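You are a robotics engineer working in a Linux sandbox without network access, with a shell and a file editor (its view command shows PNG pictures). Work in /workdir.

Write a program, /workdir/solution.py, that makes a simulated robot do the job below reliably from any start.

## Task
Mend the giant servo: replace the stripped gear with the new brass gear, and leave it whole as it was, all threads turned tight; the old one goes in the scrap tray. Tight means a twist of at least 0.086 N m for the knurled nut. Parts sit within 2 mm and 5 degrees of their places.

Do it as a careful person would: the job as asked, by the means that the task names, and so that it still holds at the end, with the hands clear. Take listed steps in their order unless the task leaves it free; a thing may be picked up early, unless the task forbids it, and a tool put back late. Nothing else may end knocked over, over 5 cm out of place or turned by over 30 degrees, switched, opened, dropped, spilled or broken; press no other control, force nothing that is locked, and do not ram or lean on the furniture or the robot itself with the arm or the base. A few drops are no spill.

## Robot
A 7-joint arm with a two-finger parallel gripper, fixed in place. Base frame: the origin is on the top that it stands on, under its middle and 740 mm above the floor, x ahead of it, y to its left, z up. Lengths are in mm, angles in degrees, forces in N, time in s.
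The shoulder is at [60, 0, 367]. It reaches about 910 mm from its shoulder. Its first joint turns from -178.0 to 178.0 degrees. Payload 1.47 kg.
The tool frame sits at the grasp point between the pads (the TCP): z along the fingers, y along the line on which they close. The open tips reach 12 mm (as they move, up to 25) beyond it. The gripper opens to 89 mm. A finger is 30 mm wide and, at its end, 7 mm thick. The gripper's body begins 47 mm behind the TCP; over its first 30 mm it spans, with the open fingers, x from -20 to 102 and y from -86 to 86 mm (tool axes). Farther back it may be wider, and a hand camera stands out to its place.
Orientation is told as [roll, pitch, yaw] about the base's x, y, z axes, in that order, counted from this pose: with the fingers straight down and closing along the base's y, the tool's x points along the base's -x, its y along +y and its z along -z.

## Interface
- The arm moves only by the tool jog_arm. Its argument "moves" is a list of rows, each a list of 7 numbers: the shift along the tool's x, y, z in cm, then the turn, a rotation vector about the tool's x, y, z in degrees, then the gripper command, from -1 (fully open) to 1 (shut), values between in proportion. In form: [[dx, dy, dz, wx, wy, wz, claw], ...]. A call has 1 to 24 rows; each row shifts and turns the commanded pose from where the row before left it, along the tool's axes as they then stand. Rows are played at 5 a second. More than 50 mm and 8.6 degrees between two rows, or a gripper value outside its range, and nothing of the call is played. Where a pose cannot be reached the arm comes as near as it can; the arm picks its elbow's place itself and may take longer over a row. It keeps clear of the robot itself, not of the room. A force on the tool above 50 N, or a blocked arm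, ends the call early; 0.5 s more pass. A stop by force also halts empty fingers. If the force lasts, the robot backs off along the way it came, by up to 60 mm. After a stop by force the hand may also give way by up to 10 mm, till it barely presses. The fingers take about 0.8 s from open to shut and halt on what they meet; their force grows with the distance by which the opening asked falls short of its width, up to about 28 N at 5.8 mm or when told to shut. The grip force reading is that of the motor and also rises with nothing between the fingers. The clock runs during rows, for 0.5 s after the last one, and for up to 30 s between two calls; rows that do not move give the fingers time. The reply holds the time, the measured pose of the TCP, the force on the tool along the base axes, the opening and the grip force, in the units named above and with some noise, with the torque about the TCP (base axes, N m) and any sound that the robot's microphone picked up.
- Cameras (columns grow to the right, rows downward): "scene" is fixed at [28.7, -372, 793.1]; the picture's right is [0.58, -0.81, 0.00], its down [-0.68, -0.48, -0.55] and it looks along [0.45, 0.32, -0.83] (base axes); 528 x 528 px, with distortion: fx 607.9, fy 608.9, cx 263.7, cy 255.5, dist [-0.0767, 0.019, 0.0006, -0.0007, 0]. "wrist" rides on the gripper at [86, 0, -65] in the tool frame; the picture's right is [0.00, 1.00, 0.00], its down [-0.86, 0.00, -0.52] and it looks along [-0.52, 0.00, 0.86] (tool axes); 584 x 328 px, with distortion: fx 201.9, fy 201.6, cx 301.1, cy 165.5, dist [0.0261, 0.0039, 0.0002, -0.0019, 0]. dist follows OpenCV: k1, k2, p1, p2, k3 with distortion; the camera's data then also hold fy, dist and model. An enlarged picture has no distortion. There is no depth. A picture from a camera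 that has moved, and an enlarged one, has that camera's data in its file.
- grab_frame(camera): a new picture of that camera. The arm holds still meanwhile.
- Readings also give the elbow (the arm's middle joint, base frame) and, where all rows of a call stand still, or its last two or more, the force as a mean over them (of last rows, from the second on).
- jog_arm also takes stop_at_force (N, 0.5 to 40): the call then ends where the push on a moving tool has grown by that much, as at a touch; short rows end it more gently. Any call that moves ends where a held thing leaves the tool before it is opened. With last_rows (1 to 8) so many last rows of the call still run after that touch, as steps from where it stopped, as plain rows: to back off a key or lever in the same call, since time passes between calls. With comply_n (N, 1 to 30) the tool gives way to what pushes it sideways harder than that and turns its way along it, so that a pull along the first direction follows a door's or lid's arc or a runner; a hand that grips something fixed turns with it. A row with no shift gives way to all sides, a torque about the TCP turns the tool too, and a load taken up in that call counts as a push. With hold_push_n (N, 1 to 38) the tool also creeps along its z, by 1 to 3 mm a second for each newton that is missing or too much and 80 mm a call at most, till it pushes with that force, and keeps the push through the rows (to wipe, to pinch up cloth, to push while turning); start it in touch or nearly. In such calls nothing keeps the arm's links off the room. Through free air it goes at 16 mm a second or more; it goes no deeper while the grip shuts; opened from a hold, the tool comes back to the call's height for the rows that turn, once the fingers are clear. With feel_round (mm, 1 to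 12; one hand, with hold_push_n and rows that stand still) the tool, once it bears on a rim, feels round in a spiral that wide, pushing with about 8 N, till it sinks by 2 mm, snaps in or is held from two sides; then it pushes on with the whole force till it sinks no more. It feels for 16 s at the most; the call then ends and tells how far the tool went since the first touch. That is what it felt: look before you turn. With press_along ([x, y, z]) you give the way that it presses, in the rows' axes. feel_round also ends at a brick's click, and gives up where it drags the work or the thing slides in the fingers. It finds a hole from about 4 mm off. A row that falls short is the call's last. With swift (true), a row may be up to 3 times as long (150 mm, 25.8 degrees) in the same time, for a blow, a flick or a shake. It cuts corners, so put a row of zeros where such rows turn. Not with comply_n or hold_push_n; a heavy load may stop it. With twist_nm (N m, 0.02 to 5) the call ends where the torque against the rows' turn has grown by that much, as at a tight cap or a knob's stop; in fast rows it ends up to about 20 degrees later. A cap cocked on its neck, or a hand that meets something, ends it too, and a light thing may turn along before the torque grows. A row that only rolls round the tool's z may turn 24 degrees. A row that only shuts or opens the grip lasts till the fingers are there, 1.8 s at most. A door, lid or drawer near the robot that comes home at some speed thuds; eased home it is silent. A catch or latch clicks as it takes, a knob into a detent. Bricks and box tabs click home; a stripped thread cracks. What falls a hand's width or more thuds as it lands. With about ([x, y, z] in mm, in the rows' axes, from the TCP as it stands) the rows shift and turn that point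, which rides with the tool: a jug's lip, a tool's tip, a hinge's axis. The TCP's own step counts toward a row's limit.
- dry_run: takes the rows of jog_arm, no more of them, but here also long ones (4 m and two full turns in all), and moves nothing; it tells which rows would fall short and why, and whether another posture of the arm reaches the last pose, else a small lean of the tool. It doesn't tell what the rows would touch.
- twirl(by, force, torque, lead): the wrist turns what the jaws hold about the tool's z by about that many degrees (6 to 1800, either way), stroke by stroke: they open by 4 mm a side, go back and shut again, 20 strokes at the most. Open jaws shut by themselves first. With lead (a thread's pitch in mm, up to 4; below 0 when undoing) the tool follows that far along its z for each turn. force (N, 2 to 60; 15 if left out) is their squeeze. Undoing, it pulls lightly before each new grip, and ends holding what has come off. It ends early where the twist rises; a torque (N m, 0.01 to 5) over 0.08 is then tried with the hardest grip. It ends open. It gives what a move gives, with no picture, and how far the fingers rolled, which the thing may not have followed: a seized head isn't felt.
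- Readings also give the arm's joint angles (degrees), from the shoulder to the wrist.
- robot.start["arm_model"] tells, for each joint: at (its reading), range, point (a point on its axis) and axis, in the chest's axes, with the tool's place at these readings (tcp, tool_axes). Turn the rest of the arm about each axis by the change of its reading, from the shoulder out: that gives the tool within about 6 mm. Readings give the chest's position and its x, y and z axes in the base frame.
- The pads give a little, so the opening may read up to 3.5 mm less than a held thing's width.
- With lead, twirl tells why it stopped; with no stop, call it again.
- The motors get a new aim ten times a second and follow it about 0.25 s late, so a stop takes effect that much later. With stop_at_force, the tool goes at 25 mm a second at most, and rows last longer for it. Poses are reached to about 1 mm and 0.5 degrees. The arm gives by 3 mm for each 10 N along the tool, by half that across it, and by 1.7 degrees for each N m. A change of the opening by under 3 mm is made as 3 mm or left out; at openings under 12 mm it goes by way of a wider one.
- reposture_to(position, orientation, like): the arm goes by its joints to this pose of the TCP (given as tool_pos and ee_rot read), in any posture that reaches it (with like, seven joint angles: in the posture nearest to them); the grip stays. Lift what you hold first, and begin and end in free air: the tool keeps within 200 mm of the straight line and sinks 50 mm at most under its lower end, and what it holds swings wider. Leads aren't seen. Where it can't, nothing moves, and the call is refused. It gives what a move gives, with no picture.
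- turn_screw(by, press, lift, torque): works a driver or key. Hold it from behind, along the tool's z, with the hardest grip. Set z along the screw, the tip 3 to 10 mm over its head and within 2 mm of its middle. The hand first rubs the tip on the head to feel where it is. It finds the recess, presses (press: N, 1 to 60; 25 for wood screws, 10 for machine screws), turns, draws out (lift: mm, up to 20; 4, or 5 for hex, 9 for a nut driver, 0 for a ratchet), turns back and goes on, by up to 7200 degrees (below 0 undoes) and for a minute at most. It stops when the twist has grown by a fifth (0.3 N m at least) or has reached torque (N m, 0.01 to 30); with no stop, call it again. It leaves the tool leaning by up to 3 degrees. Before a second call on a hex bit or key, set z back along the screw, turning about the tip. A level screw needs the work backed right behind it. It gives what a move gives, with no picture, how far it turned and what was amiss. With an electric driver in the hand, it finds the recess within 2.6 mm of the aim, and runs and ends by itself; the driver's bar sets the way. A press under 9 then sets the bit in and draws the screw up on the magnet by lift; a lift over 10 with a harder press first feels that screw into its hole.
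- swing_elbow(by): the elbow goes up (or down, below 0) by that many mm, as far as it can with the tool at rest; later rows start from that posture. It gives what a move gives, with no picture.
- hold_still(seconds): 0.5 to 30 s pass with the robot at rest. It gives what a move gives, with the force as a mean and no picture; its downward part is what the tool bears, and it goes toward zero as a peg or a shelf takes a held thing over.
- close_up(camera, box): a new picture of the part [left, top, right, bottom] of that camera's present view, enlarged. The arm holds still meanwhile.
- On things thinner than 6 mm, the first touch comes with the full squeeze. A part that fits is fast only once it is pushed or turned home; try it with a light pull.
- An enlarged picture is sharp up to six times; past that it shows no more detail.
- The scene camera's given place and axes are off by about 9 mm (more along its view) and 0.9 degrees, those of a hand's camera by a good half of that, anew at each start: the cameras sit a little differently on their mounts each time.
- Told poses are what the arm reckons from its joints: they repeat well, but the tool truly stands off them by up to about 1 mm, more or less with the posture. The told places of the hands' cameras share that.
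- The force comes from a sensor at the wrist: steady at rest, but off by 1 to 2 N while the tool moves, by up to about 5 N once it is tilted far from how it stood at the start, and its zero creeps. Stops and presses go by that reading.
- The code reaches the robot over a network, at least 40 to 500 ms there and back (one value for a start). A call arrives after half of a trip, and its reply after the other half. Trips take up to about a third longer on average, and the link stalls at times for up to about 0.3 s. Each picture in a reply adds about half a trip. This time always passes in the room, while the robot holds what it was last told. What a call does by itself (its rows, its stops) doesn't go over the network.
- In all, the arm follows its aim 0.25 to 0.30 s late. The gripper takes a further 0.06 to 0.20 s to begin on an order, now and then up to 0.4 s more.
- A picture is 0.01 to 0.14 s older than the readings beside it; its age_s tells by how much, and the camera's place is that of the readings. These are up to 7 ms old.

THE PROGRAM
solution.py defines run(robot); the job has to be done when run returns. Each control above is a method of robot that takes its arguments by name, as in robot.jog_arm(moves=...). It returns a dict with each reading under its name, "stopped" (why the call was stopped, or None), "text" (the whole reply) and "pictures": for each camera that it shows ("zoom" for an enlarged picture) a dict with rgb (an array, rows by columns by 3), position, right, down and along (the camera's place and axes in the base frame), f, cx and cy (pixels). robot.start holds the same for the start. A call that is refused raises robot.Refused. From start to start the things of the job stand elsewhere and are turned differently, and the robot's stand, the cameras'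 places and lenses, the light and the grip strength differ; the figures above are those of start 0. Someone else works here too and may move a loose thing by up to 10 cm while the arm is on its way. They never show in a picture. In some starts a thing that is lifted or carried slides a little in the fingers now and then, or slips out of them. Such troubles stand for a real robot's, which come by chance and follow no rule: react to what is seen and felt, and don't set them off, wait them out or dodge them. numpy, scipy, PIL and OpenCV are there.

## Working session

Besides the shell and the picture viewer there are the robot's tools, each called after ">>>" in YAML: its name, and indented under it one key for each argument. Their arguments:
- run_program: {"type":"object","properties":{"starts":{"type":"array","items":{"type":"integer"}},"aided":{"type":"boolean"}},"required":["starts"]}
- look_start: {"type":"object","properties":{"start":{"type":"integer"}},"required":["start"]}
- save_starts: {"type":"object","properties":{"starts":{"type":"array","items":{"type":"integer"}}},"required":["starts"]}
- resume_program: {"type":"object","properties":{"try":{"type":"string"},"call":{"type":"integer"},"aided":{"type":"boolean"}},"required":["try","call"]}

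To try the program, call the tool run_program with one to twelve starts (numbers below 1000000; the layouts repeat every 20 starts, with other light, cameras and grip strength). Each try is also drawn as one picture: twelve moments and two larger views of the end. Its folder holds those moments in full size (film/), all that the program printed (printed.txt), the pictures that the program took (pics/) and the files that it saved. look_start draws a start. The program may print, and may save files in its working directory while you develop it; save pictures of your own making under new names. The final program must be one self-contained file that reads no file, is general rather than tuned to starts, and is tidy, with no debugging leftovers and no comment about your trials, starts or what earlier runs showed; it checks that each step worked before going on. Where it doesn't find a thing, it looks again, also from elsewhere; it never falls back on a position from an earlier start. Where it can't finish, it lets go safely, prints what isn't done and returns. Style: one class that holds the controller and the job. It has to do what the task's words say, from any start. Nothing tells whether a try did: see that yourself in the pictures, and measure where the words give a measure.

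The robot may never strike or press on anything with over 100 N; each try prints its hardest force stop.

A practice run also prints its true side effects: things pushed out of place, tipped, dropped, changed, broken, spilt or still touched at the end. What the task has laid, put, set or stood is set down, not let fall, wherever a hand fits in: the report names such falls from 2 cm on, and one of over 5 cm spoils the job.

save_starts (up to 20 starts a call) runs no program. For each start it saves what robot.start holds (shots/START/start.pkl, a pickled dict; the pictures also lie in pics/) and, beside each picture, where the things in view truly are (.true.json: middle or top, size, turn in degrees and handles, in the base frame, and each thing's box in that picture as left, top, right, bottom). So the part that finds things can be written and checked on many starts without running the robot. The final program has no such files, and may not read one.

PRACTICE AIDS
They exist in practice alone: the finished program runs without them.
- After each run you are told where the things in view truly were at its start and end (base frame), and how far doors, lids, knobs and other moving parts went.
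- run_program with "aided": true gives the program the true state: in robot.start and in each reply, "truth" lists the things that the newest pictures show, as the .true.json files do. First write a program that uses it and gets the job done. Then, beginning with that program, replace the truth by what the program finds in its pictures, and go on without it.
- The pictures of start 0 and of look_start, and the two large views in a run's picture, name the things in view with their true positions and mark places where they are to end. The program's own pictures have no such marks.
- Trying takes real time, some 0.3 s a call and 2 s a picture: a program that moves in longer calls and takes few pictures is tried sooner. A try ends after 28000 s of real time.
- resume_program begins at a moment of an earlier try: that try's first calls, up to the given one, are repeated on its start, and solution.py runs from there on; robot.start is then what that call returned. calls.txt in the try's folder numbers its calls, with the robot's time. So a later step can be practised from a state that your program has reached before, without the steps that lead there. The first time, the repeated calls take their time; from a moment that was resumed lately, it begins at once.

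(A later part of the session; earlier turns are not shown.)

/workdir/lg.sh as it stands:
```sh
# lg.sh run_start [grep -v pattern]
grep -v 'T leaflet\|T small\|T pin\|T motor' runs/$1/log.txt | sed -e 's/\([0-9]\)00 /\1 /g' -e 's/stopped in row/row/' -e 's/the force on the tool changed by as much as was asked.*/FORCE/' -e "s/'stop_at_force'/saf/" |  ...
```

```bash
cd /workdir && sed -n 288,570p main.py
```

```text
        self.servo = None       # the servo's frame
        self.survey = []        # wide views from high up
        self.table = None       # the table's colour
        self.homes = {}         # where each part belongs
        self.blocked = []       # hand poses that could not be reached
        self.poses = {}         # where each part was last seen
        self.held = None        # pose of the held part in the tool's frame

    # ------------------------------------------------------------------------------- motion

    def take(self, reply):
        """Keep the readings of a reply."""
        self.reply = reply
        turn = Rotation.from_euler('xyz', reply['ee_rot'], degrees=True).as_rotvec(degrees=True)
        self.tool = frame(reply['tool_pos'], turn) @ hand_at(0, 0, 0, 0)
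        self.sounds += str(reply.get('heard', ''))

    def jog(self, rows, **options):
        """Play rows of a shift (mm) and a turn; false if the arm stopped early."""
        moves = [[float(v) for v in (*np.divide(row[:3], 10), *row[3:], self.claw)] for row in rows]
        for first in range(0, len(moves), 24):
            self.take(self.robot.jog_arm(moves=moves[first:first + 24], **options))
            if self.reply['stopped']:
                return False
        return True

    def set_jaws(self, gap):
        self.claw = float(np.clip(1 - 2 * gap / JAW_TRAVEL, -1, 1))

    def grip(self, gap):
        self.set_jaws(gap)
        self.jog([np.zeros(6)])

    def wrist_angle(self):
        return self.reply['joint angles'][6]

    def move(self, goal, step=40.0, **options):
        """Go straight to a pose, rolling whichever way the wrist allows; false if stopped."""
        start, change = self.tool, inv(self.tool) @ goal
        swing = wrap(np.degrees(np.arctan2(goal[1, 3], goal[0, 3]) - np.arctan2(start[1, 3], start[0, 3])))
        roll = yaw_of(change)
        if abs(self.wrist_angle() + swing + roll) > 180:
            roll -= 360 * np.sign(self.wrist_angle() + swing + roll)
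        lean = turn_of(upright(0, 0, 0, -roll) @ change)
        count = int(max(norm(change[:3, 3]) / step, (abs(roll) + norm(lean)) / 8.4)) + 1
        way = [frame(share * change[:3, 3], (0, 0, share * roll)) @ frame(turn=share * lean)
               for share in np.linspace(0, 1, count + 1)]
        steps = [inv(before) @ after for before, after in zip(way, way[1:])]
        return self.jog([(*row[:3, 3], *turn_of(row)) for row in steps], **options)

    def rise_to(self, height, step=30.0, **options):
        return self.move(raised(self.tool, height - self.tool[2, 3]), step, **options)

    def travel(self, goal):
        """Go to a pose by way of a safe height."""
        level = max(CRUISE, goal[2, 3])
        if self.tool[2, 3] < CRUISE - 5:
            self.rise_to(CRUISE)
        self.move(raised(goal, level - goal[2, 3]))
        if goal[2, 3] < level:
            self.move(goal, 25)

    def roll(self, angle, sink=0.0, step=23.0, **options):
        """Turn about the tool's own axis while sinking along it; false if stopped."""
        count = int(abs(angle) / step) + 1
        return self.jog([(0, 0, sink / count, 0, 0, angle / count)] * count, **options)

    # ------------------------------------------------------------------------------ looking

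    def wide(self):
        return new_view(self.robot.grab_frame(camera='wrist')['pictures']['wrist'], self.correction)

    def zoom(self, point, half):
        """An enlarged wrist view that shows at least half (mm) on all sides of a point."""
        self.camera.pose = self.tool @ self.mount @ self.correction
        size = np.array(self.camera.light.shape[1::-1], float)
        box = size * np.clip(half * scale_at(self.camera, point) / size[1], 1 / 12, 0.49)
        middle = np.clip(project(self.camera, point), box, size - box)
        reply = self.robot.close_up(camera='wrist', box=[float(v) for v in (*(middle - box), *(middle + box))])
        return new_view(reply['pictures']['zoom'], self.correction)

    def horn_guesses(self):
        """Places where the horn may be, the likeliest first; then more, from other viewpoints."""
        views = [new_view(self.robot.start['pictures'][name], np.eye(4)) for name in ('scene', 'wrist')]
        for azimuth in (0, 50, -50, -100, 100, None):
            spots = sorted((spot for view in views for spot in red_spots(view)), key=lambda spot: -spot[0])
            yield from (place for _, place in spots[:3])
            if azimuth is not None:
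                self.travel(hand_at(*polar(430, azimuth), HIGH + 80, azimuth + 180))
                views = [new_view(self.robot.grab_frame(camera='scene')['pictures']['scene'], np.eye(4)), self.wide()]

    def find_servo(self):
        """Find the horn, then the way that the servo's housing lies under it."""
        for x, y, _ in self.horn_guesses():
            facing = np.degrees(np.arctan2(y, x)) + 180
            self.travel(hand_at(x, y, HIGH, facing + np.clip(wrap(yaw_of(self.tool) - facing), -150, 150)))
            view = self.zoom(np.array([x, y, 82]), 40)
            horn, score = locate(view, HORN, upright(x, y, 74), 30, (-6, 0, 6))
            note('horn', horn, score)  # DEV
            if score < 0.4:
                continue
            horn, _ = refine([view], HORN, horn, (0, 1, 2, 5))
            self.calibrate([(view, horn, 0.6)])
            x, y = self.poses[HORN.name][:2, 3]
            self.servo, score = locate(self.zoom(np.array([x, y, 40]), 85), HOUSING, upright(x, y, 0), 3)
            note('housing', self.servo, score)  # DEV
            if score > 0.25:
                return view, horn
        raise RuntimeError('the servo was not found')

    def calibrate(self, sightings):
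        """Fit the camera's true mounting and the horn's place to sightings: (view, horn as seen, its doubt)."""
        holes = np.c_[HORN_HOLES, np.full(12, HORN.height)]
        pixels = [project(view, apply(horn, holes)) for view, horn, _ in sightings]

        def errors(values):
            model = apply(upright(*values[6:8], HORN.seat[2], values[8]), holes)
            terms = [values[:3] / 5, values[3:6] / 0.8]
            for (view, _, doubt), seen in zip(sightings, pixels):
                trial = Record(**{**vars(view), 'pose': view.told @ frame(values[:3], values[3:6])})
                off = (on_level(trial, seen, model[0, 2]) - model)[:, :2]
                terms += [off.mean(0) / doubt, (off - off.mean(0)).ravel() * 2 / doubt]
            return np.concatenate(terms)

        last = sightings[-1][1]
        values = least_squares(errors, [0] * 6 + [*last[:2, 3], yaw_of(last)]).x
        note('calib', values, norm(errors(values)))  # DEV
        self.correction = frame(values[:3], values[3:6])
        self.poses[HORN.name] = upright(*values[6:8], HORN.seat[2], values[8])

    def work_yaw(self):
        """The hand's yaw at the servo: jaws across the housing, wrist near the middle of its range."""
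        outward = self.servo[:2, 0] @ self.servo[:2, 3] > 0
        return yaw_of(self.servo) + 180 * outward

    def get_bearings(self):
        """Find the servo, survey the table round it and calibrate the camera on the horn's holes."""
        sightings = [(*self.find_servo(), 0.6)]
        self.survey.append(self.wide())
        for wrist in (np.sign(self.wrist_angle()) * 80, 0):
            self.roll(wrist - self.wrist_angle())
            self.survey.append(self.wide())
        for height, roll, doubt in ((175, 0, 0.3), (122, 0, 0.1), (122, 100, 0.1), (122, -200, 0.1), (122, 100, 0.1)):
            horn = self.poses[HORN.name]
            if roll:
                self.roll(roll)
            else:
                self.move(hand_at(*horn[:2, 3], height, self.work_yaw()), 30)
            view = self.zoom(apply(horn, (0, 0, 8)), 24)
            seen, score = locate(view, HORN, horn, 7, (-6, -3, 0, 3, 6), 4)
            note('sight', seen, score)  # DEV
            if score > 0.4:
                sightings.append((view, refine([view], HORN, seen, range(6))[0], doubt))
                self.calibrate(sightings)
        if len(sightings) < 5:
            raise RuntimeError('the horn could not be measured')
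        for view in self.survey:
            view.pose = view.told @ self.correction
        post = self.poses[HORN.name][:2, 3]
        self.servo = upright(*post, 0, yaw_of(self.servo))
        self.move(hand_at(*post, 175, self.work_yaw()))
        self.servo, score = refine([self.zoom(apply(self.servo, (16, 0, 50)), 70)], HOUSING, self.servo, (5,))
        note('servo', self.servo, score)  # DEV
        self.homes = {part.name: self.servo @ frame(part.seat) for part in PARTS}
        self.homes[HORN.name] = self.poses[HORN.name]
        self.poses = {part.name: self.homes[part.name] for part in PARTS if part is not BRASS}
        around = apply(self.servo, np.c_[polar(np.repeat([70, 95, 120], 36), np.arange(108) * 10), np.zeros(108)])
        colours = np.vstack([sample(view.light, project(view, around)) for view in self.survey])
        self.table = np.median(colours[colours[:, 1] > np.percentile(colours[:, 1], 40)], 0)
        spots = sorted((spot for view in self.survey for spot in self.spots(view, BRASS)), key=lambda spot: -spot[0])
        note('table', self.table, 'brass spots', *[np.array([s, *p]) for s, p in spots[:6]])  # DEV
        if spots:
            self.poses[BRASS.name] = upright(*spots[0][1], 0)

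    # ---------------------------------------------------------------------------- the table

    def against_table(self, view):
        """Each pixel's red and blue tint and brightness, less the table's."""
        light = cv2.GaussianBlur(view.light, (0, 0), 0.8) - self.table
        return np.dstack([tint(light), light[..., 1]]).astype(np.float32)

    def bare(self, view):
        """1 where a view shows the bare table."""
        if 'bare' not in view.fields:
            colour = self.against_table(view)
            mask = (abs(colour[..., :2]) < (0.08, 0.11)).all(2) & (colour[..., 2] > -1.0)
            mask = cv2.morphologyEx(mask.astype(np.float32), cv2.MORPH_CLOSE, disc(1))
            view.fields['bare'] = cv2.morphologyEx(mask, cv2.MORPH_OPEN, disc(2))
        return view.fields['bare']

    def unseen(self, views, points):
        """The share of each row of points behind which none of the views shows the table."""
        return 1 - np.max([sample(self.bare(view), project(view, points)) for view in views], 0).mean(-1)

    def top_view(self, view, image, z):
        """An image of a view laid out on the height z, 1.5 mm to the pixel, and each pixel's place."""
        steps = spread(450, 1.5)
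        places = (self.servo[:3, 3] + grid(steps, steps, [z])).reshape(len(steps), len(steps), 3)
        return sample(image, project(view, places)), places

    def find_oblong(self, view, thing):
        """The pose of the tray or the pin board, known by its colour and size; None if it is not in full view."""
        colour, places = self.top_view(view, self.against_table(view), thing.level)
        mask = ((colour[..., :2] > thing.low) & (colour[..., :2] < thing.high)).all(2) & (colour[..., 2] > -1.5)
        mask = cv2.morphologyEx(mask.astype(np.uint8), cv2.MORPH_OPEN, disc(2))
        for contour in cv2.findContours(mask, cv2.RETR_EXTERNAL, cv2.CHAIN_APPROX_SIMPLE)[0]:
            centre, size, yaw = cv2.minAreaRect(places[contour[:, 0, 1], contour[:, 0, 0], :2].astype(np.float32))
            if max(abs(np.sort(size)[::-1] - thing.size)) < 16:
                return upright(*centre, thing.floor, yaw + 90 * (size[0] < size[1]))
        return None

    def spots(self, view, part):
        """Patches of a part's colour and size in a wide view, as (likeness, place)."""
        colour, places = self.top_view(view, self.against_table(view), 0.7 * part.height)
        like = np.minimum(colour @ np.float32(part.colour) / norm(part.colour) ** 2, 1.2).astype(np.float32)
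        like = cv2.morphologyEx(like, cv2.MORPH_TOPHAT, disc(part.width * 0.75))
        like = cv2.GaussianBlur(cv2.morphologyEx(like, cv2.MORPH_OPEN, disc(part.width / 7)), (0, 0), part.width / 8)
        peaks = (like == cv2.dilate(like, disc(12))) & (like > 0.2)
        around = np.c_[polar(part.radius + 25, np.arange(0, 360, 15)), np.zeros(24)]
        others = [pose[:2, 3] for name, pose in self.poses.items() if name != part.name and pose[2, 3] < 20]
        found = []
        for place, likeness in zip(places[peaks], like[peaks]):
            if any(norm(place[:2] - other) < 14 for other in others) or inside(self.servo, SERVO_BOXES[1], place):
                continue
            if self.unseen(self.survey + [view], place + [0, 0, 100] + around) < 0.7:
                found.append((likeness * (1.4 - self.unseen([view], place + around)), place[:2]))
        return sorted(found, key=lambda spot: -spot[0])

    def crowding(self, part, places, yaw, views, pins=None):
        """How ill the hand fits, open for a part, at each of these places; 0 where all is known to be free."""
        fingers, body = (apply(hand_at(0, 0, 0, yaw), points) + places[:, None] for points in hand_points(part.width + 12))
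        points = np.concatenate([fingers, body], 1)
        boxes = [(self.servo, box) for box in SERVO_BOXES]
        for other in PARTS:
            if other is not part and other.name in self.poses and self.poses[other.name][2, 3] < 20:
                half = np.array([other.radius, other.width / 2, 0])
                boxes.append((self.poses[other.name] @ frame((*other.grip[:2], 0)), (-half, half + [0, 0, other.height])))
        if pins is not None:
            boxes += [(pins @ frame((x, 0, 0)), ((-4, -4, 0), (4, 4, 9))) for x in (-60, -20, 20, 60)]
        hits = sum(inside(pose, box, points, 1.0).sum(1) for pose, box in boxes)
        return np.sqrt(hits) + 2 * self.unseen(views, fingers) + 3 * self.unseen(self.survey + views, body)

    def look_over(self, x, y, ahead=0.0):
        """Bring the hand over a place, or ahead of it so that the camera is, with room for the gripper."""
        yaws = yaw_of(self.tool) + np.array([0, 45, -45, 90, -90, 135, -135, 180])
        hands = [hand_at(x, y, CRUISE, yaw) @ frame((-ahead, 0, 0)) for yaw in yaws]
        costs = [self.unseen(self.survey, apply(hand, hand_points(0)[1])) + 0.02 * k for k, hand in enumerate(hands)]
        self.travel(hands[np.argmin(costs)])

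    # -------------------------------------------------------------------------------- parts

    def guesses(self, part):
        """Where a part was last seen; then what wide views from several places suggest."""
        if part.name in self.poses:
            yield self.poses[part.name]
        last = self.poses.pop(part.name, self.servo)[:2, 3]
        tried = []
        for x, y, turn in ((*last, 0), (*self.servo[:2, 3], 90), (*self.servo[:2, 3], -90), (*self.servo[:2, 3], 180)):
            self.rise_to(HIGH)
            self.move(hand_at(x, y, HIGH, self.work_yaw() + turn) @ frame((-40, 0, 0)))
            spots = self.spots(self.wide(), part)
            spots.sort(key=lambda spot: -spot[0] / (1 + (norm(spot[1] - last) / 180) ** 2))
            note('spots', *[np.array([s, *p]) for s, p in spots[:6]])  # DEV
            for _, place in spots[:3]:
                if all(norm(place - other) > 10 for other in tried):
                    tried.append(place)
                    yield upright(*place, 0) @ frame(np.multiply(part.grip, [-1, -1, 0]))

    def on_servo(self, part, pose):
        return norm(pose[:2, 3] - self.homes[part.name][:2, 3]) < 5 and pose[2, 3] > part.seat[2] - 3

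    def see_on_servo(self, part):
        """The pose of a part on its pin or post, seen from where the hand is; None if it is not there."""
        home = self.homes[part.name]
        view = self.zoom(apply(home, (*part.grip[:2], 0.7 * part.height)), part.radius + 7)
        pose, score = locate(view, part, home, 0.6, np.arange(-1, 6, 0.4), min(3, part.period) if part is COVER else 180)
        note('on servo', part.name, pose, score, 'rel', inv(home) @ pose)  # DEV
        return pose if score > SURE else None

    def find(self, part):
        """The pose of a part, with the hand left over it."""
        for guess in self.guesses(part):
            middle = apply(guess, (*part.grip[:2], 0))
```

```bash
cd /workdir && sed -n 570,600p main.py; bash lg.sh 019_start5 200 | grep -v '^    #' | head -150
```

```text
            middle = apply(guess, (*part.grip[:2], 0))
            if self.on_servo(part, guess):
                self.travel(hand_at(*middle[:2], max(CRUISE - 12, middle[2] + part.height + 35), self.work_yaw()))
                pose = self.see_on_servo(part)
                if pose is not None:
                    return pose
                continue
            self.look_over(*middle[:2])
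            view = self.zoom(middle + [0, 0, part.height / 2], part.radius + 14)
            pose, score = locate(view, part, upright(*guess[:2, 3], 0, yaw_of(guess)), 36 if part is COVER else 13, (0, 7))
            note('find', part.name, pose, score)  # DEV
            if score > SURE:
                self.overhead = view
                return pose
        raise RuntimeError(f'the {part.name} was not found')

    def plan_grasp(self, part, pose):
        """For a part on the table: its pose on what it stands on, and the hand's yaw with the most room."""
        view = self.wide()
        board, tray = self.find_oblong(view, BOARD), self.find_oblong(view, TRAY)
        level = 6 * inside(self.servo, PLATE_BOX, (*pose[:2, 3], 0))
        for stand, thing in ((board, BOARD), (tray, TRAY)):
            if stand is not None and (abs(apply(inv(stand), pose[:3, 3])[:2]) < np.divide(thing.size, 2)).all():
                level = thing.floor
        pose = upright(*on_level(self.overhead, project(self.overhead, apply(pose, (0, 0, part.height))),
                                 level + part.height)[:2], level, yaw_of(pose))
        outline_points = apply(pose, np.vstack([ring(part.width / 2 + 2, z, 3)[:, 0] for z in (0, part.height)]))
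        cv2.fillConvexPoly(self.bare(view), cv2.convexHull(project(view, outline_points).astype(np.int32)), 1.0)
        matched = yaw_of(pose) + self.work_yaw() - yaw_of(self.homes[part.name])
        place = apply(pose, [part.grip])

        T brass gear [495.0, -21.0, 8.0] -89.0 0
        T round servo horn [414.0, -102.0, 78.0] 0.0 0
        T gear cover [430.0, -102.0, 60.0] 0.0 0
        T knurled nut [414.0, -102.0, 87.0] 0.0 0
        T scrap tray [430.0, 98.0, 13.0] 0.0 0
horn [414.96 -100.90 80.00 | -0.3 t0.0] 0.752
calib [-0.01, -1.38, 2.29, 0.13, -0.01, -0.01, 415.19, -100.81, -0.29] 0.599
housing [414.89 -100.79 0.00 | -0.4 t0.0] 0.774
sight [412.71 -101.66 74.00 | -0.5 t0.0] 0.718
calib [0.14, -3.3, 0.36, -0.11, -0.11, -0.07, 414.14, -101.52, -0.36] 1.193
sight [414.83 -101.06 74.00 | -0.3 t0.0] 0.695
calib [1.16, -2.59, -0.05, 0.0, -0.31, -0.21, 414.17, -101.68, -0.14] 2.566
sight [413.51 -101.74 74.00 | -0.2 t0.0] 0.686
calib [0.72, -1.93, 0.24, 0.15, -0.23, -0.15, 413.85, -101.44, -0.23] 4.520
sight [413.43 -101.52 74.00 | -0.3 t0.0] 0.738
calib [0.76, -1.96, 0.27, 0.13, -0.2, -0.28, 413.71, -101.5, -0.11] 5.194
sight [413.25 -101.74 74.00 | -0.2 t0.0] 0.723
calib [0.47, -2.19, 0.22, 0.06, -0.11, -0.41, 413.64, -101.54, 0.04] 7.122
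servo [413.64 -101.54 0.00 | -0.2 t0.0] 0.603
table [5.400000095367432, 5.239999771118164, 4.900000095367432] brass spots [1.66, 494.64, -22.04] [1.65, 494.64, -20.54] [1.63, 493.14, -23.54] [0.31, 86.64, 313.96] [0.31, 389.64, 55.96] [0.3, 472.1
=== pick knurled nut
on servo knurled nut [414.51 -101.84 83.00 | -0.2 t0.0] 0.846 rel [0.87 -0.30 1.00 | 0.0 t0.0]
        T knurled nut [414.0, -102.0, 88.0] 121.0 0
        T knurled nut [414.0, -102.0, 88.0] 122.0 0
        T knurled nut [414.0, -102.0, 88.0] 37.0 0
        T knurled nut [414.0, -102.0, 88.0] 34.0 0
        T knurled nut [414.0, -102.0, 89.0] -50.0 0
        T knurled nut [414.0, -102.0, 89.0] -51.0 0
        T knurled nut [414.0, -102.0, 89.0] -140.0 0
        T knurled nut [414.0, -102.0, 89.0] -141.0 0
        T knurled nut [414.0, -102.0, 90.0] 130.0 0
        T knurled nut [414.0, -102.0, 90.0] 42.0 0
        T knurled nut [414.0, -102.0, 90.0] 41.0 0
        T knurled nut [414.0, -102.0, 90.0] 40.0 0
        T knurled nut [414.0, -102.0, 91.0] -49.0 0
        T knurled nut [414.0, -102.0, 91.0] -50.0 0
        T knurled nut [414.0, -102.0, 91.0] -133.0 0
        T knurled nut [414.0, -102.0, 91.0] -134.0 0
        T knurled nut [414.0, -102.0, 92.0] 150.0 0
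        T knurled nut [413.0, -102.0, 97.0] 150.0 0
        T knurled nut [414.0, -102.0, 108.0] 150.0 0
        T knurled nut [413.0, -102.0, 121.0] 150.0 0
        T knurled nut [413.0, -102.0, 122.0] 150.0 0
in hand knurled nut was [0.54, 0.0, 27.7] now [-3.98, 0.45, 27.7] yaw 0.0 0.594 full [-3.75, 0.48, 27.15] [-0.17, -2.21, 2.63] 0.927
spot [525.46 -149.97 140.00 | 179.8 t0.0] 0.000
        T knurled nut [485.0, -150.0, 121.0] 35.0 0
spot [525.46 -149.97 140.00 | 179.8 t0.0] 0.033
        T knurled nut [524.0, -150.0, 121.0] 34.0 1
        T knurled nut [526.0, -149.0, 19.0] 34.0 0
        T knurled nut [526.0, -149.0, 7.0] 34.0 0
set down [523.27 -149.59 -2.31 | -0.2 t0.5]
        T knurled nut [527.0, -149.0, 6.0] 32.0 0
=== pick horn
        T output gear [414.0, -102.0, 65.0] 0.0 0
on servo horn [413.19 -101.67 73.40 | 0.0 t0.0] 0.897 rel [-0.45 -0.13 -0.60 | 0.0 t0.0]
        T output gear [414.0, -102.0, 65.0] 1.0 0
        T round servo horn [413.0, -102.0, 78.0] 0.0 1
        T output gear [414.0, -102.0, 65.0] 0.0 0
        T round servo horn [414.0, -101.0, 97.0] 0.0 1
        T round servo horn [413.0, -102.0, 118.0] 0.0 1
in hand horn was [0.95, 0.0, 26.4] now [1.27, 0.4, 26.41] yaw 0.814 0.765 full [1.28, 0.3, 26.38] [0.73, -0.2, 0.31] 0.806
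spot [537.73 -78.02 140.00 | 179.8 t0.0] 0.061
        T round servo horn [499.0, -78.0, 117.0] 0.0 1
spot [537.78 -66.02 140.00 | 179.8 t0.0] 0.063
        T round servo horn [538.0, -66.0, 118.0] 0.0 1
        T round servo horn [538.0, -67.0, 14.0] 0.0 1
        T round servo horn [539.0, -67.0, 4.0] 1.0 1
set down [539.13 -67.10 0.09 | 1.0 t0.3]
        T round servo horn [538.0, -67.0, 4.0] 1.0 0
=== pick gear cover
on servo gear cover [413.03 -101.88 45.00 | 0.1 t0.0] 0.638 rel [-0.60 -0.34 -1.00 | 0.3 t0.0]
        T output gear [414.0, -102.0, 65.0] 1.0 0
        T gear cover [431.0, -101.0, 85.0] 0.0 0
        T gear cover [431.0, -102.0, 119.0] 0.0 0
        T stripped gear [431.0, -102.0, 57.0] 0.0 0
in hand gear cover was [-15.52, 0.0, 34.77] now [-15.0, 0.52, 34.78] yaw -0.117 0.532 full [-17.13, 0.15, 37.16] [0.89, -0.18, 0.57] 0.758
spot [274.05 6.99 140.00 | 179.8 t0.0] 0.000
        T gear cover [263.0, -8.0, 119.0] 0.0 0
spot [298.05 6.90 140.00 | 179.8 t0.0] 0.224
        T gear cover [299.0, 7.0, 118.0] 0.0 1
        T gear cover [298.0, 6.0, 24.0] 0.0 0
        T gear cover [298.0, 6.0, 14.0] 0.0 0
set down [282.79 5.84 0.43 | 0.1 t0.4]
        T gear cover [299.0, 6.0, 14.0] 0.0 0
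=== pick output gear
on servo output gear [414.12 -101.64 49.20 | 4.8 t0.0] 0.722 rel [0.48 -0.09 0.20 | 5.0 t0.0]
        T output gear [414.0, -102.0, 65.0] 0.0 0
        T output gear [414.0, -101.0, 109.0] 0.0 0
        T output gear [414.0, -101.0, 122.0] 0.0 0
in hand output gear was [0.88, 0.0, 34.0] now [2.05, 0.42, 34.0] yaw -0.213 0.579 full [2.55, 0.28, 33.75] [0.3, 0.55, 0.19] 0.611
spot [550.01 -6.06 140.00 | 179.8 t0.0] 0.084
        T output gear [512.0, -7.0, 121.0] 0.0 0
spot [550.05 5.94 140.00 | 179.8 t0.0] 0.113
        T output gear [551.0, 6.0, 122.0] 0.0 0
        T output gear [552.0, 5.0, 27.0] 0.0 0
        T output gear [552.0, 6.0, 16.0] 0.0 0
set down [552.95 5.13 -0.21 | 4.6 t0.1]
=== pick stripped gear
on servo stripped gear [431.09 -101.82 48.80 | 16.3 t0.0] 0.409 rel [0.85 -0.21 -0.20 | 16.6 t0.0]
        T stripped gear [431.0, -102.0, 79.0] 0.0 0
        T stripped gear [431.0, -102.0, 117.0] 0.0 0
        T stripped gear [431.0, -101.0, 117.0] 0.0 0
in hand stripped gear was [0.14, 0.0, 30.8] now [1.09, 0.24, 30.8] yaw 18.704 0.294 full [0.9, 0.19, 30.77] [0.23, -0.84, 0.11] 0.308
        T stripped gear [389.0, 102.0, 117.0] 0.0 0
        T stripped gear [389.0, 102.0, 118.0] 0.0 0
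tray [427.89 100.96 4.00 | 180.0 t0.0] [427.14 98.71 4.00 | 180.0 t0.0]
        T stripped gear [427.0, 97.0, 117.0] -75.0 0
        T stripped gear [427.0, 97.0, 23.0] -74.0 0
        T stripped gear [427.0, 98.0, 12.0] -74.0 0
set down [427.15 98.49 4.00 | -57.9 t0.1]
        T stripped gear [427.0, 97.0, 12.0] -74.0 0
tray [428.64 101.71 4.00 | 180.0 t0.0] [427.14 100.21 4.00 | -0.0 t0.0]
in tray [426.61 98.00 4.00 | -69.7 t0.0] 0.384
=== pick brass gear
find brass gear [494.22 -20.41 0.00 | -0.1 t0.0] 0.591
plan [494.22 -20.41 0.00 | -0.1 t0.0] board None tray [442.89 100.96 4.00 | 90.0 t0.0] yaw 127.306 cost 0.181
near [494.81 -21.15 0.00 | -0.1 t0.0] 0.470 both [494.10 -20.10 -0.83 | -0.1 t0.0] 0.449
        T brass gear [494.0, -22.0, 20.0] -89.0 0
        T brass gear [495.0, -21.0, 117.0] -89.0 0
        T brass gear [495.0, -22.0, 118.0] -89.0 0
in hand brass gear was [0.24, 0.0, 30.4] now [0.55, 0.39, 30.4] yaw 3.181 0.367 full [2.16, 0.14, 27.68] [0.9, -5.08, 3.4] 0.337
        T brass gear [429.0, -100.0, 117.0] -40.0 0
        T brass gear [431.0, -102.0, 106.0] -39.0 0
        T brass gear [431.0, -102.0, 107.0] -39.0 0
in hand brass gear was [0.55, 0.39, 30.4] now [1.28, 0.41, 30.39] yaw 21.063 0.357 full [5.05, 0.28, 26.9] [0.39, 1.9, -0.32] 0.470
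        T brass gear [430.0, -101.0, 80.0] -39.0 0
        T brass gear [430.0, -101.0, 77.0] -39.0 0
aim [-0.07, 0.45, 20.3] yaw 0.107
        T brass gear [430.0, -101.0, 76.0] -39.0 0
down [-0.17, 0.15, 18.5]
        T brass gear [431.0, -102.0, 57.0] -39.0 0
down [1.43, -1.05, -0.0]
on servo brass gear [431.28 -101.99 49.20 | 1.2 t0.0] 0.653 rel [0.89 -0.66 0.20 | -15.2 t0.0]
=== pick output gear
find output gear [551.59 6.05 0.00 | 4.4 t0.0] 0.996
plan [551.59 6.05 0.00 | 4.4 t0.0] board [223.14 -91.04 8.00 | 180.0 t0.0] tray None yaw 137.401 cost 0.007
near [551.67 5.85 0.00 | 4.3 t0.0] 0.885 both [551.50 6.09 -0.31 | 4.3 t0.0] 0.908
        T output gear [552.0, 4.0, 16.0] 0.0 1
        T output gear [552.0, 4.0, 27.0] 0.0 1
        T output gear [552.0, 5.0, 122.0] 0.0 1
in hand output gear was [0.13, 0.0, 34.1] now [2.36, 0.55, 34.11] yaw -0.289 0.616 full [2.93, 0.2, 33.67] [0.81, 0.09, 0.44] 0.670
        T output gear [413.0, -102.0, 121.0] 43.0 1
        T output gear [413.0, -101.0, 114.0] 43.0 1
in hand output gear was [2.36, 0.55, 34.11] now [2.37, 0.56, 34.11] yaw 0.094 0.578 full [2.75, 0.22, 33.85] [0.75, 0.17, 0.53] 0.617
        T output gear [413.0, -102.0, 110.0] 42.0 1
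        T output gear [413.0, -100.0, 106.0] 43.0 1
aim [0.19, 0.89, 41.89] yaw 0.406
down [0.39, 0.69, 40.89]
        T output gear [414.0, -102.0, 65.0] 39.0 0
down [1.39, -1.01, -0.51]
```

```bash
cd /workdir && bash lg.sh 019_start2 200 | grep -v '^    #' | sed -n '/=== pick stripped/,$p' | head -120; ls runs/019_start2 runs/019_start2/film
```

```text
=== pick stripped gear
on servo stripped gear [412.13 409.98 50.00 | 25.1 t0.0] 0.433 rel [1.37 -0.10 1.00 | -19.6 t0.0]
        T stripped gear [412.0, 410.0, 57.0] 44.0 2
        T stripped gear [412.0, 410.0, 79.0] 44.0 2
        T stripped gear [412.0, 410.0, 117.0] 45.0 2
in hand stripped gear was [0.85, 0.0, 31.2] now [2.63, -0.41, 31.2] yaw -17.596 0.282 full [5.18, 1.23, 27.34] [-5.53, -5.66, -8.38] 0.275
        T stripped gear [328.0, 503.0, 116.0] 0.0 0
tray [364.89 502.40 4.00 | 61.6 t0.0] [365.21 502.43 4.00 | 61.5 t0.0]
        T stripped gear [366.0, 505.0, 116.0] 45.0 0
        T stripped gear [367.0, 503.0, 21.0] 44.0 0
        T stripped gear [367.0, 503.0, 12.0] 44.0 0
set down [366.11 502.49 4.50 | 24.9 t0.1]
        T stripped gear [367.0, 503.0, 12.0] 45.0 0
tray [365.23 499.78 4.00 | 61.8 t0.0] [365.52 502.32 4.00 | 61.7 t0.0]
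in tray [365.62 503.01 4.00 | 25.1 t0.0] 0.353
=== pick stripped gear
find stripped gear [367.09 502.65 7.00 | 24.9 t0.0] 0.616
plan [365.69 502.66 4.00 | 24.9 t0.0] board [255.65 270.31 8.00 | 45.0 t0.0] tray [364.32 501.77 4.00 | 61.5 t0.0] yaw -129.512 cost 2.077
near [366.54 503.22 4.00 | 24.9 t0.0] 0.460 both [365.94 502.67 3.74 | 25.5 t0.0] 0.317
        T stripped gear [367.0, 503.0, 24.0] 45.0 0
        T stripped gear [367.0, 503.0, 117.0] 45.0 0
in hand stripped gear was [-0.05, 0.0, 31.1] now [0.46, -0.18, 31.1] yaw -14.652 0.297 full [5.5, -0.31, 27.05] [0.32, 2.24, -2.69] 0.408
        T stripped gear [325.0, 496.0, 117.0] 0.0 1
        T stripped gear [326.0, 496.0, 117.0] 0.0 1
tray [365.60 499.39 4.00 | 62.0 t0.0] [365.75 502.08 4.00 | 61.7 t0.0]
        T stripped gear [366.0, 503.0, 118.0] 45.0 1
        T stripped gear [367.0, 502.0, 22.0] 45.0 1
        T stripped gear [367.0, 502.0, 12.0] 45.0 1
set down [366.47 502.26 3.70 | 25.1 t0.3]
        T stripped gear [367.0, 501.0, 12.0] 45.0 0
tray [365.64 499.43 4.00 | 61.7 t0.0] [365.10 502.38 4.00 | 61.6 t0.0]
in tray [365.19 501.21 4.00 | 25.6 t0.0] 0.362
=== pick brass gear
find brass gear [233.55 342.31 0.00 | -11.7 t0.0] 0.595
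plan [233.55 342.31 0.00 | -11.7 t0.0] board [254.15 268.06 8.00 | 45.0 t0.0] tray None yaw 145.911 cost 0.375
near [234.15 341.98 0.00 | -11.4 t0.0] 0.555 both [233.45 342.31 -0.73 | -11.4 t0.0] 0.481
        T brass gear [235.0, 342.0, 8.0] 104.0 1
        T brass gear [235.0, 342.0, 20.0] 104.0 1
        T brass gear [235.0, 341.0, 117.0] 104.0 1
in hand brass gear was [0.36, 0.0, 30.6] now [1.88, -0.24, 30.6] yaw 2.787 0.444 full [2.1, -0.53, 30.41] [1.15, 0.15, 0.43] 0.460
        T brass gear [410.0, 410.0, 118.0] 174.0 1
        T brass gear [411.0, 408.0, 107.0] 174.0 1
in hand brass gear was [1.88, -0.24, 30.6] now [1.89, -0.24, 30.6] yaw -0.219 0.422 full [5.79, 0.03, 27.49] [-1.02, 1.72, 2.03] 0.456
        T brass gear [411.0, 408.0, 79.0] 174.0 1
        T brass gear [411.0, 408.0, 78.0] 174.0 1
aim [0.25, -0.37, 20.91] yaw -0.232
        T brass gear [411.0, 408.0, 76.0] 174.0 1
down [0.15, -0.57, 18.61]
        T brass gear [413.0, 409.0, 57.0] 176.0 0
down [2.35, 0.93, -0.09]
on servo brass gear [411.83 409.52 48.80 | 24.4 t0.0] 0.560 rel [0.85 0.07 -0.20 | -0.7 t0.0]
=== pick output gear
find output gear [428.71 579.91 0.00 | 51.4 t0.0] 0.981
plan [428.71 579.91 0.00 | 51.4 t0.0] board None tray [363.84 501.58 4.00 | 61.4 t0.0] yaw -156.541 cost 0.176
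        T output gear [496.0, 582.0, 16.0] 48.0 0
        T output gear [504.0, 582.0, 16.0] 48.0 0
near [427.09 582.03 0.00 | 49.9 t0.0] 0.036 both [428.54 580.16 -0.63 | 51.4 t0.0] 0.496
=== pick output gear
find output gear [415.23 566.64 7.00 | 46.2 t0.0] 0.035
spots [1.24, 499.78, 583.43] [0.85, 369.28, 409.43] [1.47, 382.78, 251.93] [0.51, 424.78, 389.93] [0.75, 303.28, 326.93] [0.34, 472.78, 436.43]
find output gear [503.59 582.56 0.00 | 9.0 t0.0] 0.891
plan [503.59 582.56 0.00 | 9.0 t0.0] board None tray None yaw 23.075 cost 0.071
near [503.63 582.23 0.00 | 9.1 t0.0] 0.939 both [503.46 582.41 0.44 | 9.1 t0.0] 0.922
=== pick output gear
find output gear [503.56 582.72 0.00 | 9.1 t0.0] 0.980
plan [503.56 582.72 0.00 | 9.1 t0.0] board None tray None yaw 53.096 cost 0.128
near [503.17 582.44 0.00 | 9.1 t0.0] 0.873 both [503.34 582.57 0.00 | 9.0 t0.0] 0.744
=== pick output gear
find output gear [503.42 582.57 0.00 | 9.0 t0.0] 0.952
plan [503.42 582.57 0.00 | 9.0 t0.0] board None tray None yaw -24.936 cost 0.183
near [503.30 582.48 0.00 | 9.1 t0.0] 0.962 both [503.34 582.51 0.08 | 9.1 t0.0] 0.939
=== pick output gear
find output gear [503.56 582.37 0.00 | 9.1 t0.0] 0.968
plan [503.56 582.37 0.00 | 9.1 t0.0] board None tray None yaw -72.833 cost 0.276
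near [503.19 582.35 0.00 | 9.1 t0.0] 0.940 both [503.22 582.44 0.29 | 9.1 t0.0] 0.852
=== pick output gear
find output gear [503.50 582.45 0.00 | 9.0 t0.0] 0.970
plan [503.50 582.45 0.00 | 9.0 t0.0] board None tray None yaw 23.048 cost 1.042
near [503.54 582.42 0.00 | 9.1 t0.0] 0.930 both [503.23 582.36 0.56 | 9.0 t0.0] 0.953
GAVE UP the output gear could not be brought to its place
runs/019_start2:
calls.txt
film
film.png
log.txt
pics
printed.txt
solution.py

runs/019_start2/film:
00_0s.png
01_29s.png
02_48s.png
03_74s.png
04_98s.png
05_124s.png
06_148s.png
07_195s.png
08_242s.png
09_300s.png
10_353s.png
11_425s.png
```

```bash
cd /workdir && bash lg.sh 019_start2 220 | sed -n '/near \[503.63/,/near \[503.30/p' | head -60; cat runs/019_start2/printed.txt
```

```text
near [503.63 582.23 0.00 | 9.1 t0.0] 0.939 both [503.46 582.41 0.44 | 9.1 t0.0] 0.922
    #232 355.3 jog 16 {saf: 4} [498.6, 577.7, 97.7] [0.3, 0.7, -34.0] F [-0.3, 0.4, 0.3] Tz 0.0 gap 35.6 0.0 J7 -93.6   SHORT
    #233 357.0 jog 22 {saf: 4} [497.8, 576.5, 86.3] [0.3, 0.7, -23.8] F [-0.4, 0.2, 0.2] Tz 0.0 gap 35.6 0.1 J7 -103.8   SHORT
    #234 358.4 jog 1  [497.9, 576.6, 86.8] [0.3, 0.7, -23.6] F [-0.33, 0.34, 0.32] Tz 0.0 gap 0.0 23.2 J7 -104.0   
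    #235 359.9 jog 1  [497.9, 576.6, 86.7] [0.3, 0.7, -23.6] F [-0.31, 0.35, 0.3] Tz 0.0 gap 36.0 0.0 J7 -104.0   
    #236 360.9 jog 2  [497.4, 576.4, 140.1] [0.3, 0.7, -23.6] F [-0.4, 0.3, 0.3] Tz 0.0 gap 36.0 0.1 J7 -104.1   
=== pick output gear
    #237 362.5 jog 6  [498.7, 577.7, 139.4] [0.4, 0.2, -8.6] F [-0.1, 0.5, 0.2] Tz 0.0 gap 36.0 0.0 J7 -118.6   SHORT
    #238 close_up wrist real 505 
find output gear [503.56 582.72 0.00 | 9.1 t0.0] 0.980
    #239 grab_frame wrist real 507 
plan [503.56 582.72 0.00 | 9.1 t0.0] board None tray None yaw 53.096 cost 0.128
    #240 369.1 jog 24  [500.5, 577.3, 139.3] [-0.5, 0.1, 154.8] F [-0.2, -0.1, 0.5] Tz 0.010 gap 36.0 0.2 J7 77.3   
    #241 371.2 jog 12  [500.2, 577.6, 139.2] [-0.4, -0.2, 110.8] F [-0.4, 0.5, -0.3] Tz 0.0 gap 36.0 0.0 J7 121.6   SHORT
    #242 372.7 jog 7  [500.7, 578.4, 109.2] [-0.5, -0.4, 86.1] F [-0.4, 0.3, 0.2] Tz 0.010 gap 36.0 0.1 J7 146.0   SHORT
    #243 close_up wrist real 518 
near [503.17 582.44 0.00 | 9.1 t0.0] 0.873 both [503.34 582.57 0.00 | 9.0 t0.0] 0.744
    #244 374.5 jog 14 {saf: 4} [499.6, 578.6, 90.3] [-0.5, -0.5, 76.7] F [-0.4, 0.5, 0.1] Tz 0.0 gap 36.0 0.0 J7 155.7   SHORT
    #245 376.3 jog 19 {saf: 4} [499.4, 577.5, 75.7] [-0.4, -0.5, 70.6] F [-0.3, 0.5, 0.4] Tz 0.010 gap 36.0 0.0 J7 161.9   SHORT
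    #246 377.5 jog 1  [499.4, 577.5, 75.6] [-0.4, -0.5, 70.6] F [-0.29, 0.38, 0.34] Tz 0.0 gap 0.0 22.9 J7 161.9   
    #247 378.7 jog 1  [499.4, 577.5, 75.6] [-0.4, -0.5, 70.6] F [-0.33, 0.39, 0.35] Tz 0.010 gap 36.0 0.0 J7 161.9   
    #248 380.1 jog 3  [499.3, 577.0, 139.5] [-0.4, -0.5, 70.6] F [-0.3, 0.6, 0.5] Tz 0.0 gap 36.0 0.1 J7 162.0   
=== pick output gear
    #249 381.1 jog 1  [500.3, 578.6, 139.7] [-0.4, -0.5, 70.6] F [-0.5, 0.5, 0.2] Tz 0.0 gap 36.0 0.2 J7 161.9   SHORT
    #250 close_up wrist real 526 
find output gear [503.42 582.57 0.00 | 9.0 t0.0] 0.952
    #251 grab_frame wrist real 527 
plan [503.42 582.57 0.00 | 9.0 t0.0] board None tray None yaw -24.936 cost 0.183
    #252 386.9 jog 24  [501.2, 579.2, 140.0] [-0.4, 1.0, -115.8] F [-0.3, 0.4, 0.1] Tz 0.0 gap 36.0 0.0 J7 -10.9   SHORT
    #253 388.9 jog 8  [500.8, 578.0, 139.5] [0.3, 0.7, -63.7] F [-0.4, 0.6, 0.2] Tz 0.0 gap 36.0 0.1 J7 -62.9   SHORT
    #254 389.9 jog 5  [499.7, 577.3, 119.4] [0.1, 0.4, -52.0] F [-0.4, 0.4, 0.1] Tz 0.0 gap 36.0 0.0 J7 -74.6   SHORT
    #255 close_up wrist real 535 
near [503.30 582.48 0.00 | 9.1 t0.0] 0.962 both [503.34 582.51 0.08 | 9.1 t0.0] 0.939
gave up the output gear could not be brought to its place
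```

View /workdir/runs/019_start2/film.png

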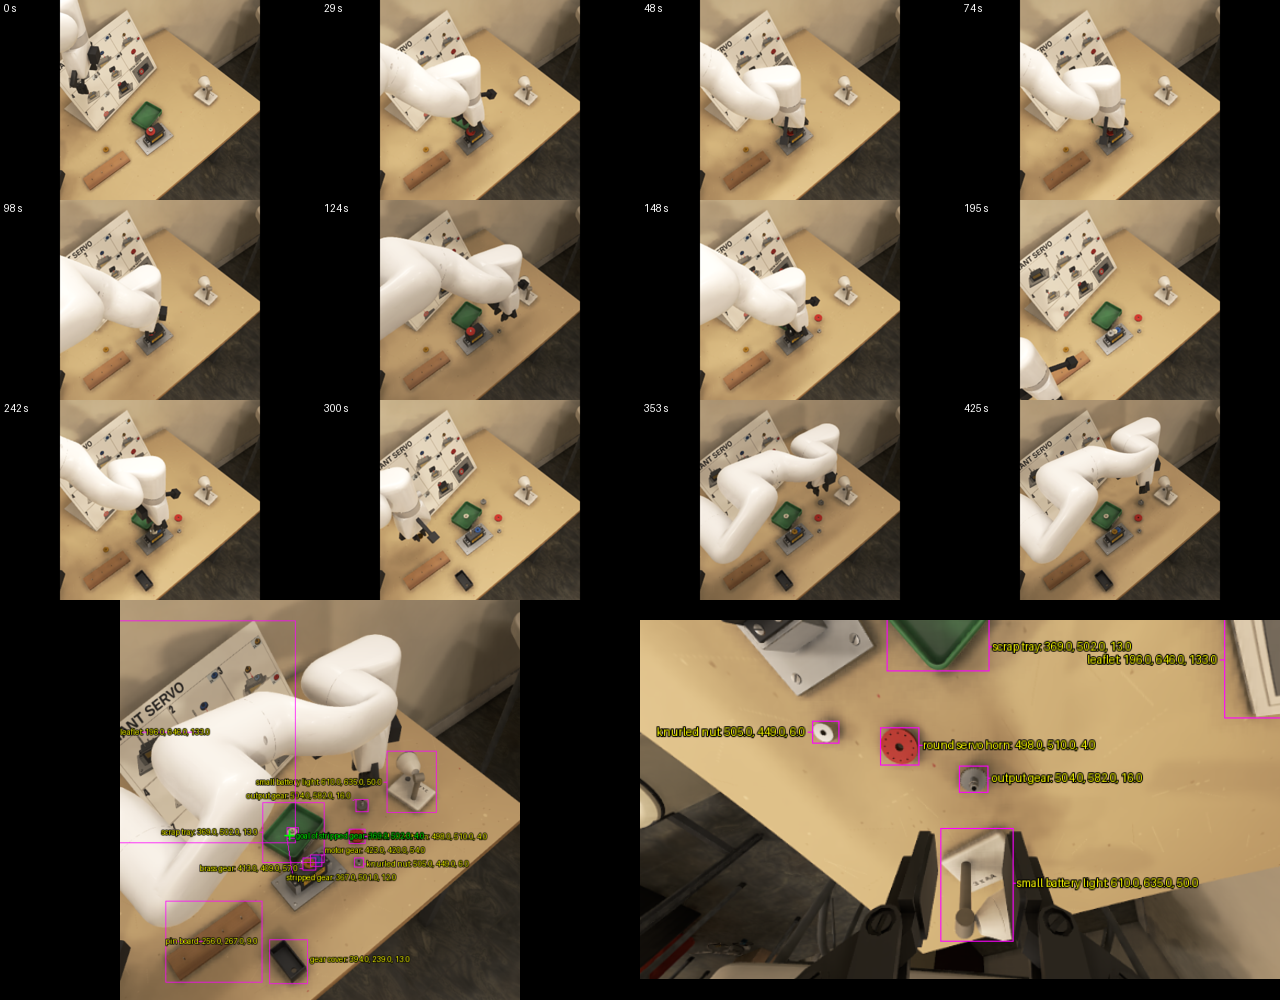

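```bash
cd /workdir && bash lg.sh 019_start4 200 | grep -v '^    #' | sed -n '/=== pick stripped/,$p' | head -70; echo; bash lg.sh 019_start1 200 | grep -v '^    #' | sed -n '/=== pick stripped/,$p' | head -50
```

```text
=== pick stripped gear
on servo stripped gear [431.89 -2.39 50.80 | 4.5 t0.0] 0.423 rel [1.45 -1.57 1.80 | 3.7 t0.0]
        T stripped gear [431.0, -2.0, 57.0] 1.0 0
        T stripped gear [431.0, -1.0, 79.0] 1.0 0
        T stripped gear [431.0, -1.0, 117.0] 1.0 0
in hand stripped gear was [0.83, 0.0, 30.4] now [3.36, -0.77, 30.4] yaw -15.060 0.309 full [4.35, -1.52, 29.3] [2.76, -0.65, 0.17] 0.363
        T stripped gear [389.0, 200.0, 117.0] 1.0 0
tray [427.32 201.43 4.00 | 180.0 t0.0] [426.57 198.43 4.00 | 180.0 t0.0]
        T stripped gear [427.0, 198.0, 117.0] -74.0 0
        T stripped gear [427.0, 198.0, 22.0] -74.0 0
        T stripped gear [426.0, 197.0, 12.0] -74.0 0
set down [425.73 197.98 4.50 | -70.0 t0.1]
tray [428.82 200.68 4.00 | 180.0 t0.0] [428.82 199.93 4.00 | -0.0 t0.0]
in tray [425.30 196.76 4.00 | -57.2 t0.0] 0.211
=== pick stripped gear
find stripped gear [426.05 195.30 7.00 | -57.6 t0.0] 0.598
plan [425.68 196.63 4.00 | -57.6 t0.0] board None tray [428.07 200.68 4.00 | -0.0 t0.0] yaw 82.659 cost 2.507
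near [424.63 195.45 4.00 | -57.5 t0.0] 0.462 both [424.23 192.34 7.80 | -57.4 t0.0] 0.238
        T stripped gear [426.0, 196.0, 12.0] -74.0 2
        T stripped gear [425.0, 197.0, 24.0] -74.0 2
        T stripped gear [425.0, 197.0, 118.0] -74.0 2
in hand stripped gear was [-0.86, 0.0, 30.1] now [-0.26, -0.38, 30.1] yaw -20.784 0.319 full [4.93, -0.59, 26.25] [0.75, 3.01, 2.56] 0.410
        T stripped gear [465.0, 226.0, 119.0] -119.0 2
tray [430.32 199.93 4.00 | -0.0 t0.0] [431.07 199.18 4.00 | 180.0 t0.0]
        T stripped gear [431.0, 200.0, 117.0] -74.0 2
        T stripped gear [432.0, 202.0, 22.0] -73.0 2
        T stripped gear [432.0, 202.0, 12.0] -73.0 2
set down [431.12 201.05 3.71 | -57.2 t0.6]
        T stripped gear [432.0, 202.0, 12.0] -73.0 0
tray [429.57 200.68 4.00 | 180.0 t0.0] [429.57 200.68 4.00 | 180.0 t0.0]
in tray [431.35 201.47 4.00 | -56.8 t0.0] 0.245
=== pick stripped gear
find stripped gear [430.97 199.51 7.00 | -56.9 t0.0] 0.585
plan [431.16 200.92 4.00 | -56.9 t0.0] board None tray [429.57 199.93 4.00 | 180.0 t0.0] yaw 113.378 cost 2.663
near [431.35 200.47 4.00 | -57.1 t0.0] 0.460 both [431.16 200.95 3.73 | -57.0 t0.0] 0.456
        T stripped gear [432.0, 202.0, 12.0] -73.0 1
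        T stripped gear [431.0, 202.0, 25.0] -73.0 1
        T stripped gear [470.0, 216.0, 12.0] -51.0 180
LOST stripped gear
=== pick stripped gear
find stripped gear [440.28 214.03 7.00 | -45.1 t0.0] 0.000
spots [0.37, 386.82, 166.93] [0.37, 472.32, 166.93] [0.35, 472.32, 229.93] [0.99, 166.32, 283.93] [0.47, 299.82, 273.43] [0.28, 386.82, 228.43]
find stripped gear [377.23 160.94 7.00 | 22.2 t0.0] 0.150
find stripped gear [481.58 161.60 7.00 | -11.5 t0.0] 0.166
find stripped gear [477.19 239.45 0.00 | 15.8 t0.0] 0.167
spots [0.42, 488.82, 30.43] [0.42, 368.82, 30.43] [0.75, 709.32, -22.07] [0.43, 488.82, -38.57] [0.42, 368.82, -38.57] [0.4, 691.32, 45.43]
find stripped gear [486.74 30.60 0.00 | 12.9 t0.0] 0.185
find stripped gear [361.89 21.35 0.00 | 0.9 t0.0] 0.190
find stripped gear [696.09 -29.25 0.00 | 0.6 t0.0] 0.153
spots [1.06, 290.82, 102.43] [0.46, 490.32, 30.43] [0.26, 395.82, 144.43] [0.24, 476.82, 166.93] [0.23, 463.32, 144.43] [0.41, 370.32, 30.43]
find stripped gear [303.37 93.12 0.00 | -5.7 t0.0] 0.123
find stripped gear [404.24 154.95 7.00 | 17.9 t0.0] 0.135
spots [0.82, 667.32, 88.93] [0.28, 475.32, 163.93] [0.26, 404.82, 145.93] [0.43, 490.32, 28.93] [1.06, 671.82, -83.57] [0.39, 370.32, 30.43]
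find stripped gear [659.93 77.68 0.00 | 15.9 t0.0] 0.098
GAVE UP the stripped gear was not found

=== pick stripped gear
on servo stripped gear [480.81 -102.10 50.00 | 16.1 t0.0] 0.434 rel [0.93 0.06 1.00 | 16.2 t0.0]
        T stripped gear [481.0, -102.0, 80.0] 0.0 0
        T stripped gear [481.0, -102.0, 118.0] 0.0 0
in hand stripped gear was [-0.02, 0.0, 30.3] now [2.26, -0.31, 30.3] yaw -2.410 0.305 full [5.58, -0.1, 27.53] [-0.48, 2.28, -2.26] 0.424
        T stripped gear [438.0, 100.0, 118.0] 0.0 1
        T stripped gear [439.0, 100.0, 118.0] 0.0 1
tray [476.78 99.62 4.00 | 180.0 t0.0] [476.78 98.12 4.00 | -0.0 t0.0]
        T stripped gear [477.0, 97.0, 118.0] -120.0 1
        T stripped gear [476.0, 97.0, 22.0] -120.0 1
        T stripped gear [476.0, 97.0, 12.0] -120.0 1
set down [476.93 98.25 3.90 | -104.0 t0.2]
        T stripped gear [476.0, 97.0, 12.0] -120.0 0
tray [481.28 100.37 4.00 | 180.0 t0.0] [478.28 101.12 4.00 | -0.0 t0.0]
in tray [475.18 97.75 4.00 | -103.7 t0.0] 0.329
=== pick stripped gear
find stripped gear [474.94 96.05 7.00 | -104.0 t0.0] 0.610
plan [475.65 97.24 4.00 | -104.0 t0.0] board None tray [481.28 100.37 4.00 | 180.0 t0.0] yaw 89.781 cost 2.309
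near [475.69 97.20 4.00 | -104.4 t0.0] 0.424 both [475.68 97.21 4.02 | -104.2 t0.0] 0.481
        T stripped gear [476.0, 97.0, 12.0] -121.0 1
        T stripped gear [476.0, 97.0, 24.0] -121.0 1
        T stripped gear [475.0, 97.0, 117.0] -121.0 1
        T stripped gear [475.0, 97.0, 116.0] -121.0 1
in hand stripped gear was [-0.1, 0.0, 31.3] now [0.63, -0.49, 31.3] yaw 12.895 0.207 full [5.33, 0.17, 27.14] [-1.9, 2.35, 1.03] 0.346
        T stripped gear [480.0, 142.0, 117.0] -121.0 1
tray [479.78 101.12 4.00 | 180.0 t0.0] [479.03 100.37 4.00 | 180.0 t0.0]
        T stripped gear [479.0, 101.0, 117.0] -121.0 0
        T stripped gear [480.0, 101.0, 22.0] -121.0 1
        T stripped gear [480.0, 101.0, 12.0] -121.0 1
set down [479.55 100.40 4.00 | -104.8 t0.1]
        T stripped gear [480.0, 101.0, 12.0] -121.0 0
tray [479.78 101.12 4.00 | 180.0 t0.0] [479.78 100.37 4.00 | 180.0 t0.0]
in tray [478.66 101.02 4.00 | -105.0 t0.0] 0.340
=== pick stripped gear
find stripped gear [478.64 99.70 7.00 | -105.0 t0.0] 0.622
plan [478.67 101.09 4.00 | -105.0 t0.0] board None tray [479.78 101.12 4.00 | 180.0 t0.0] yaw 94.721 cost 2.418
near [478.64 100.37 4.00 | -106.0 t0.0] 0.438 both [478.62 101.71 2.50 | -105.2 t0.0] 0.414
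        T stripped gear [479.0, 101.0, 12.0] -121.0 0
        T stripped gear [478.0, 101.0, 24.0] -121.0 0
        T stripped gear [478.0, 100.0, 118.0] -121.0 0
in hand stripped gear was [-0.24, 0.0, 30.7] now [1.04, -0.28, 30.7] yaw -0.077 0.162 full [4.93, 0.0, 27.19] [-1.16, 2.24, -1.75] 0.254
        T stripped gear [476.0, 142.0, 118.0] -121.0 0
        T stripped gear [475.0, 142.0, 118.0] -121.0 0
tray [479.03 101.12 4.00 | 180.0 t0.0] [479.03 100.37 4.00 | 180.0 t0.0]
        T stripped gear [479.0, 101.0, 117.0] -121.0 1
        T stripped gear [480.0, 101.0, 22.0] -121.0 0
        T stripped gear [480.0, 101.0, 12.0] -121.0 0
set down [480.06 100.64 4.10 | -106.1 t0.1]
        T stripped gear [479.0, 100.0, 12.0] -121.0 0
tray [479.03 101.12 4.00 | 180.0 t0.0] [479.03 101.12 4.00 | 180.0 t0.0]
```

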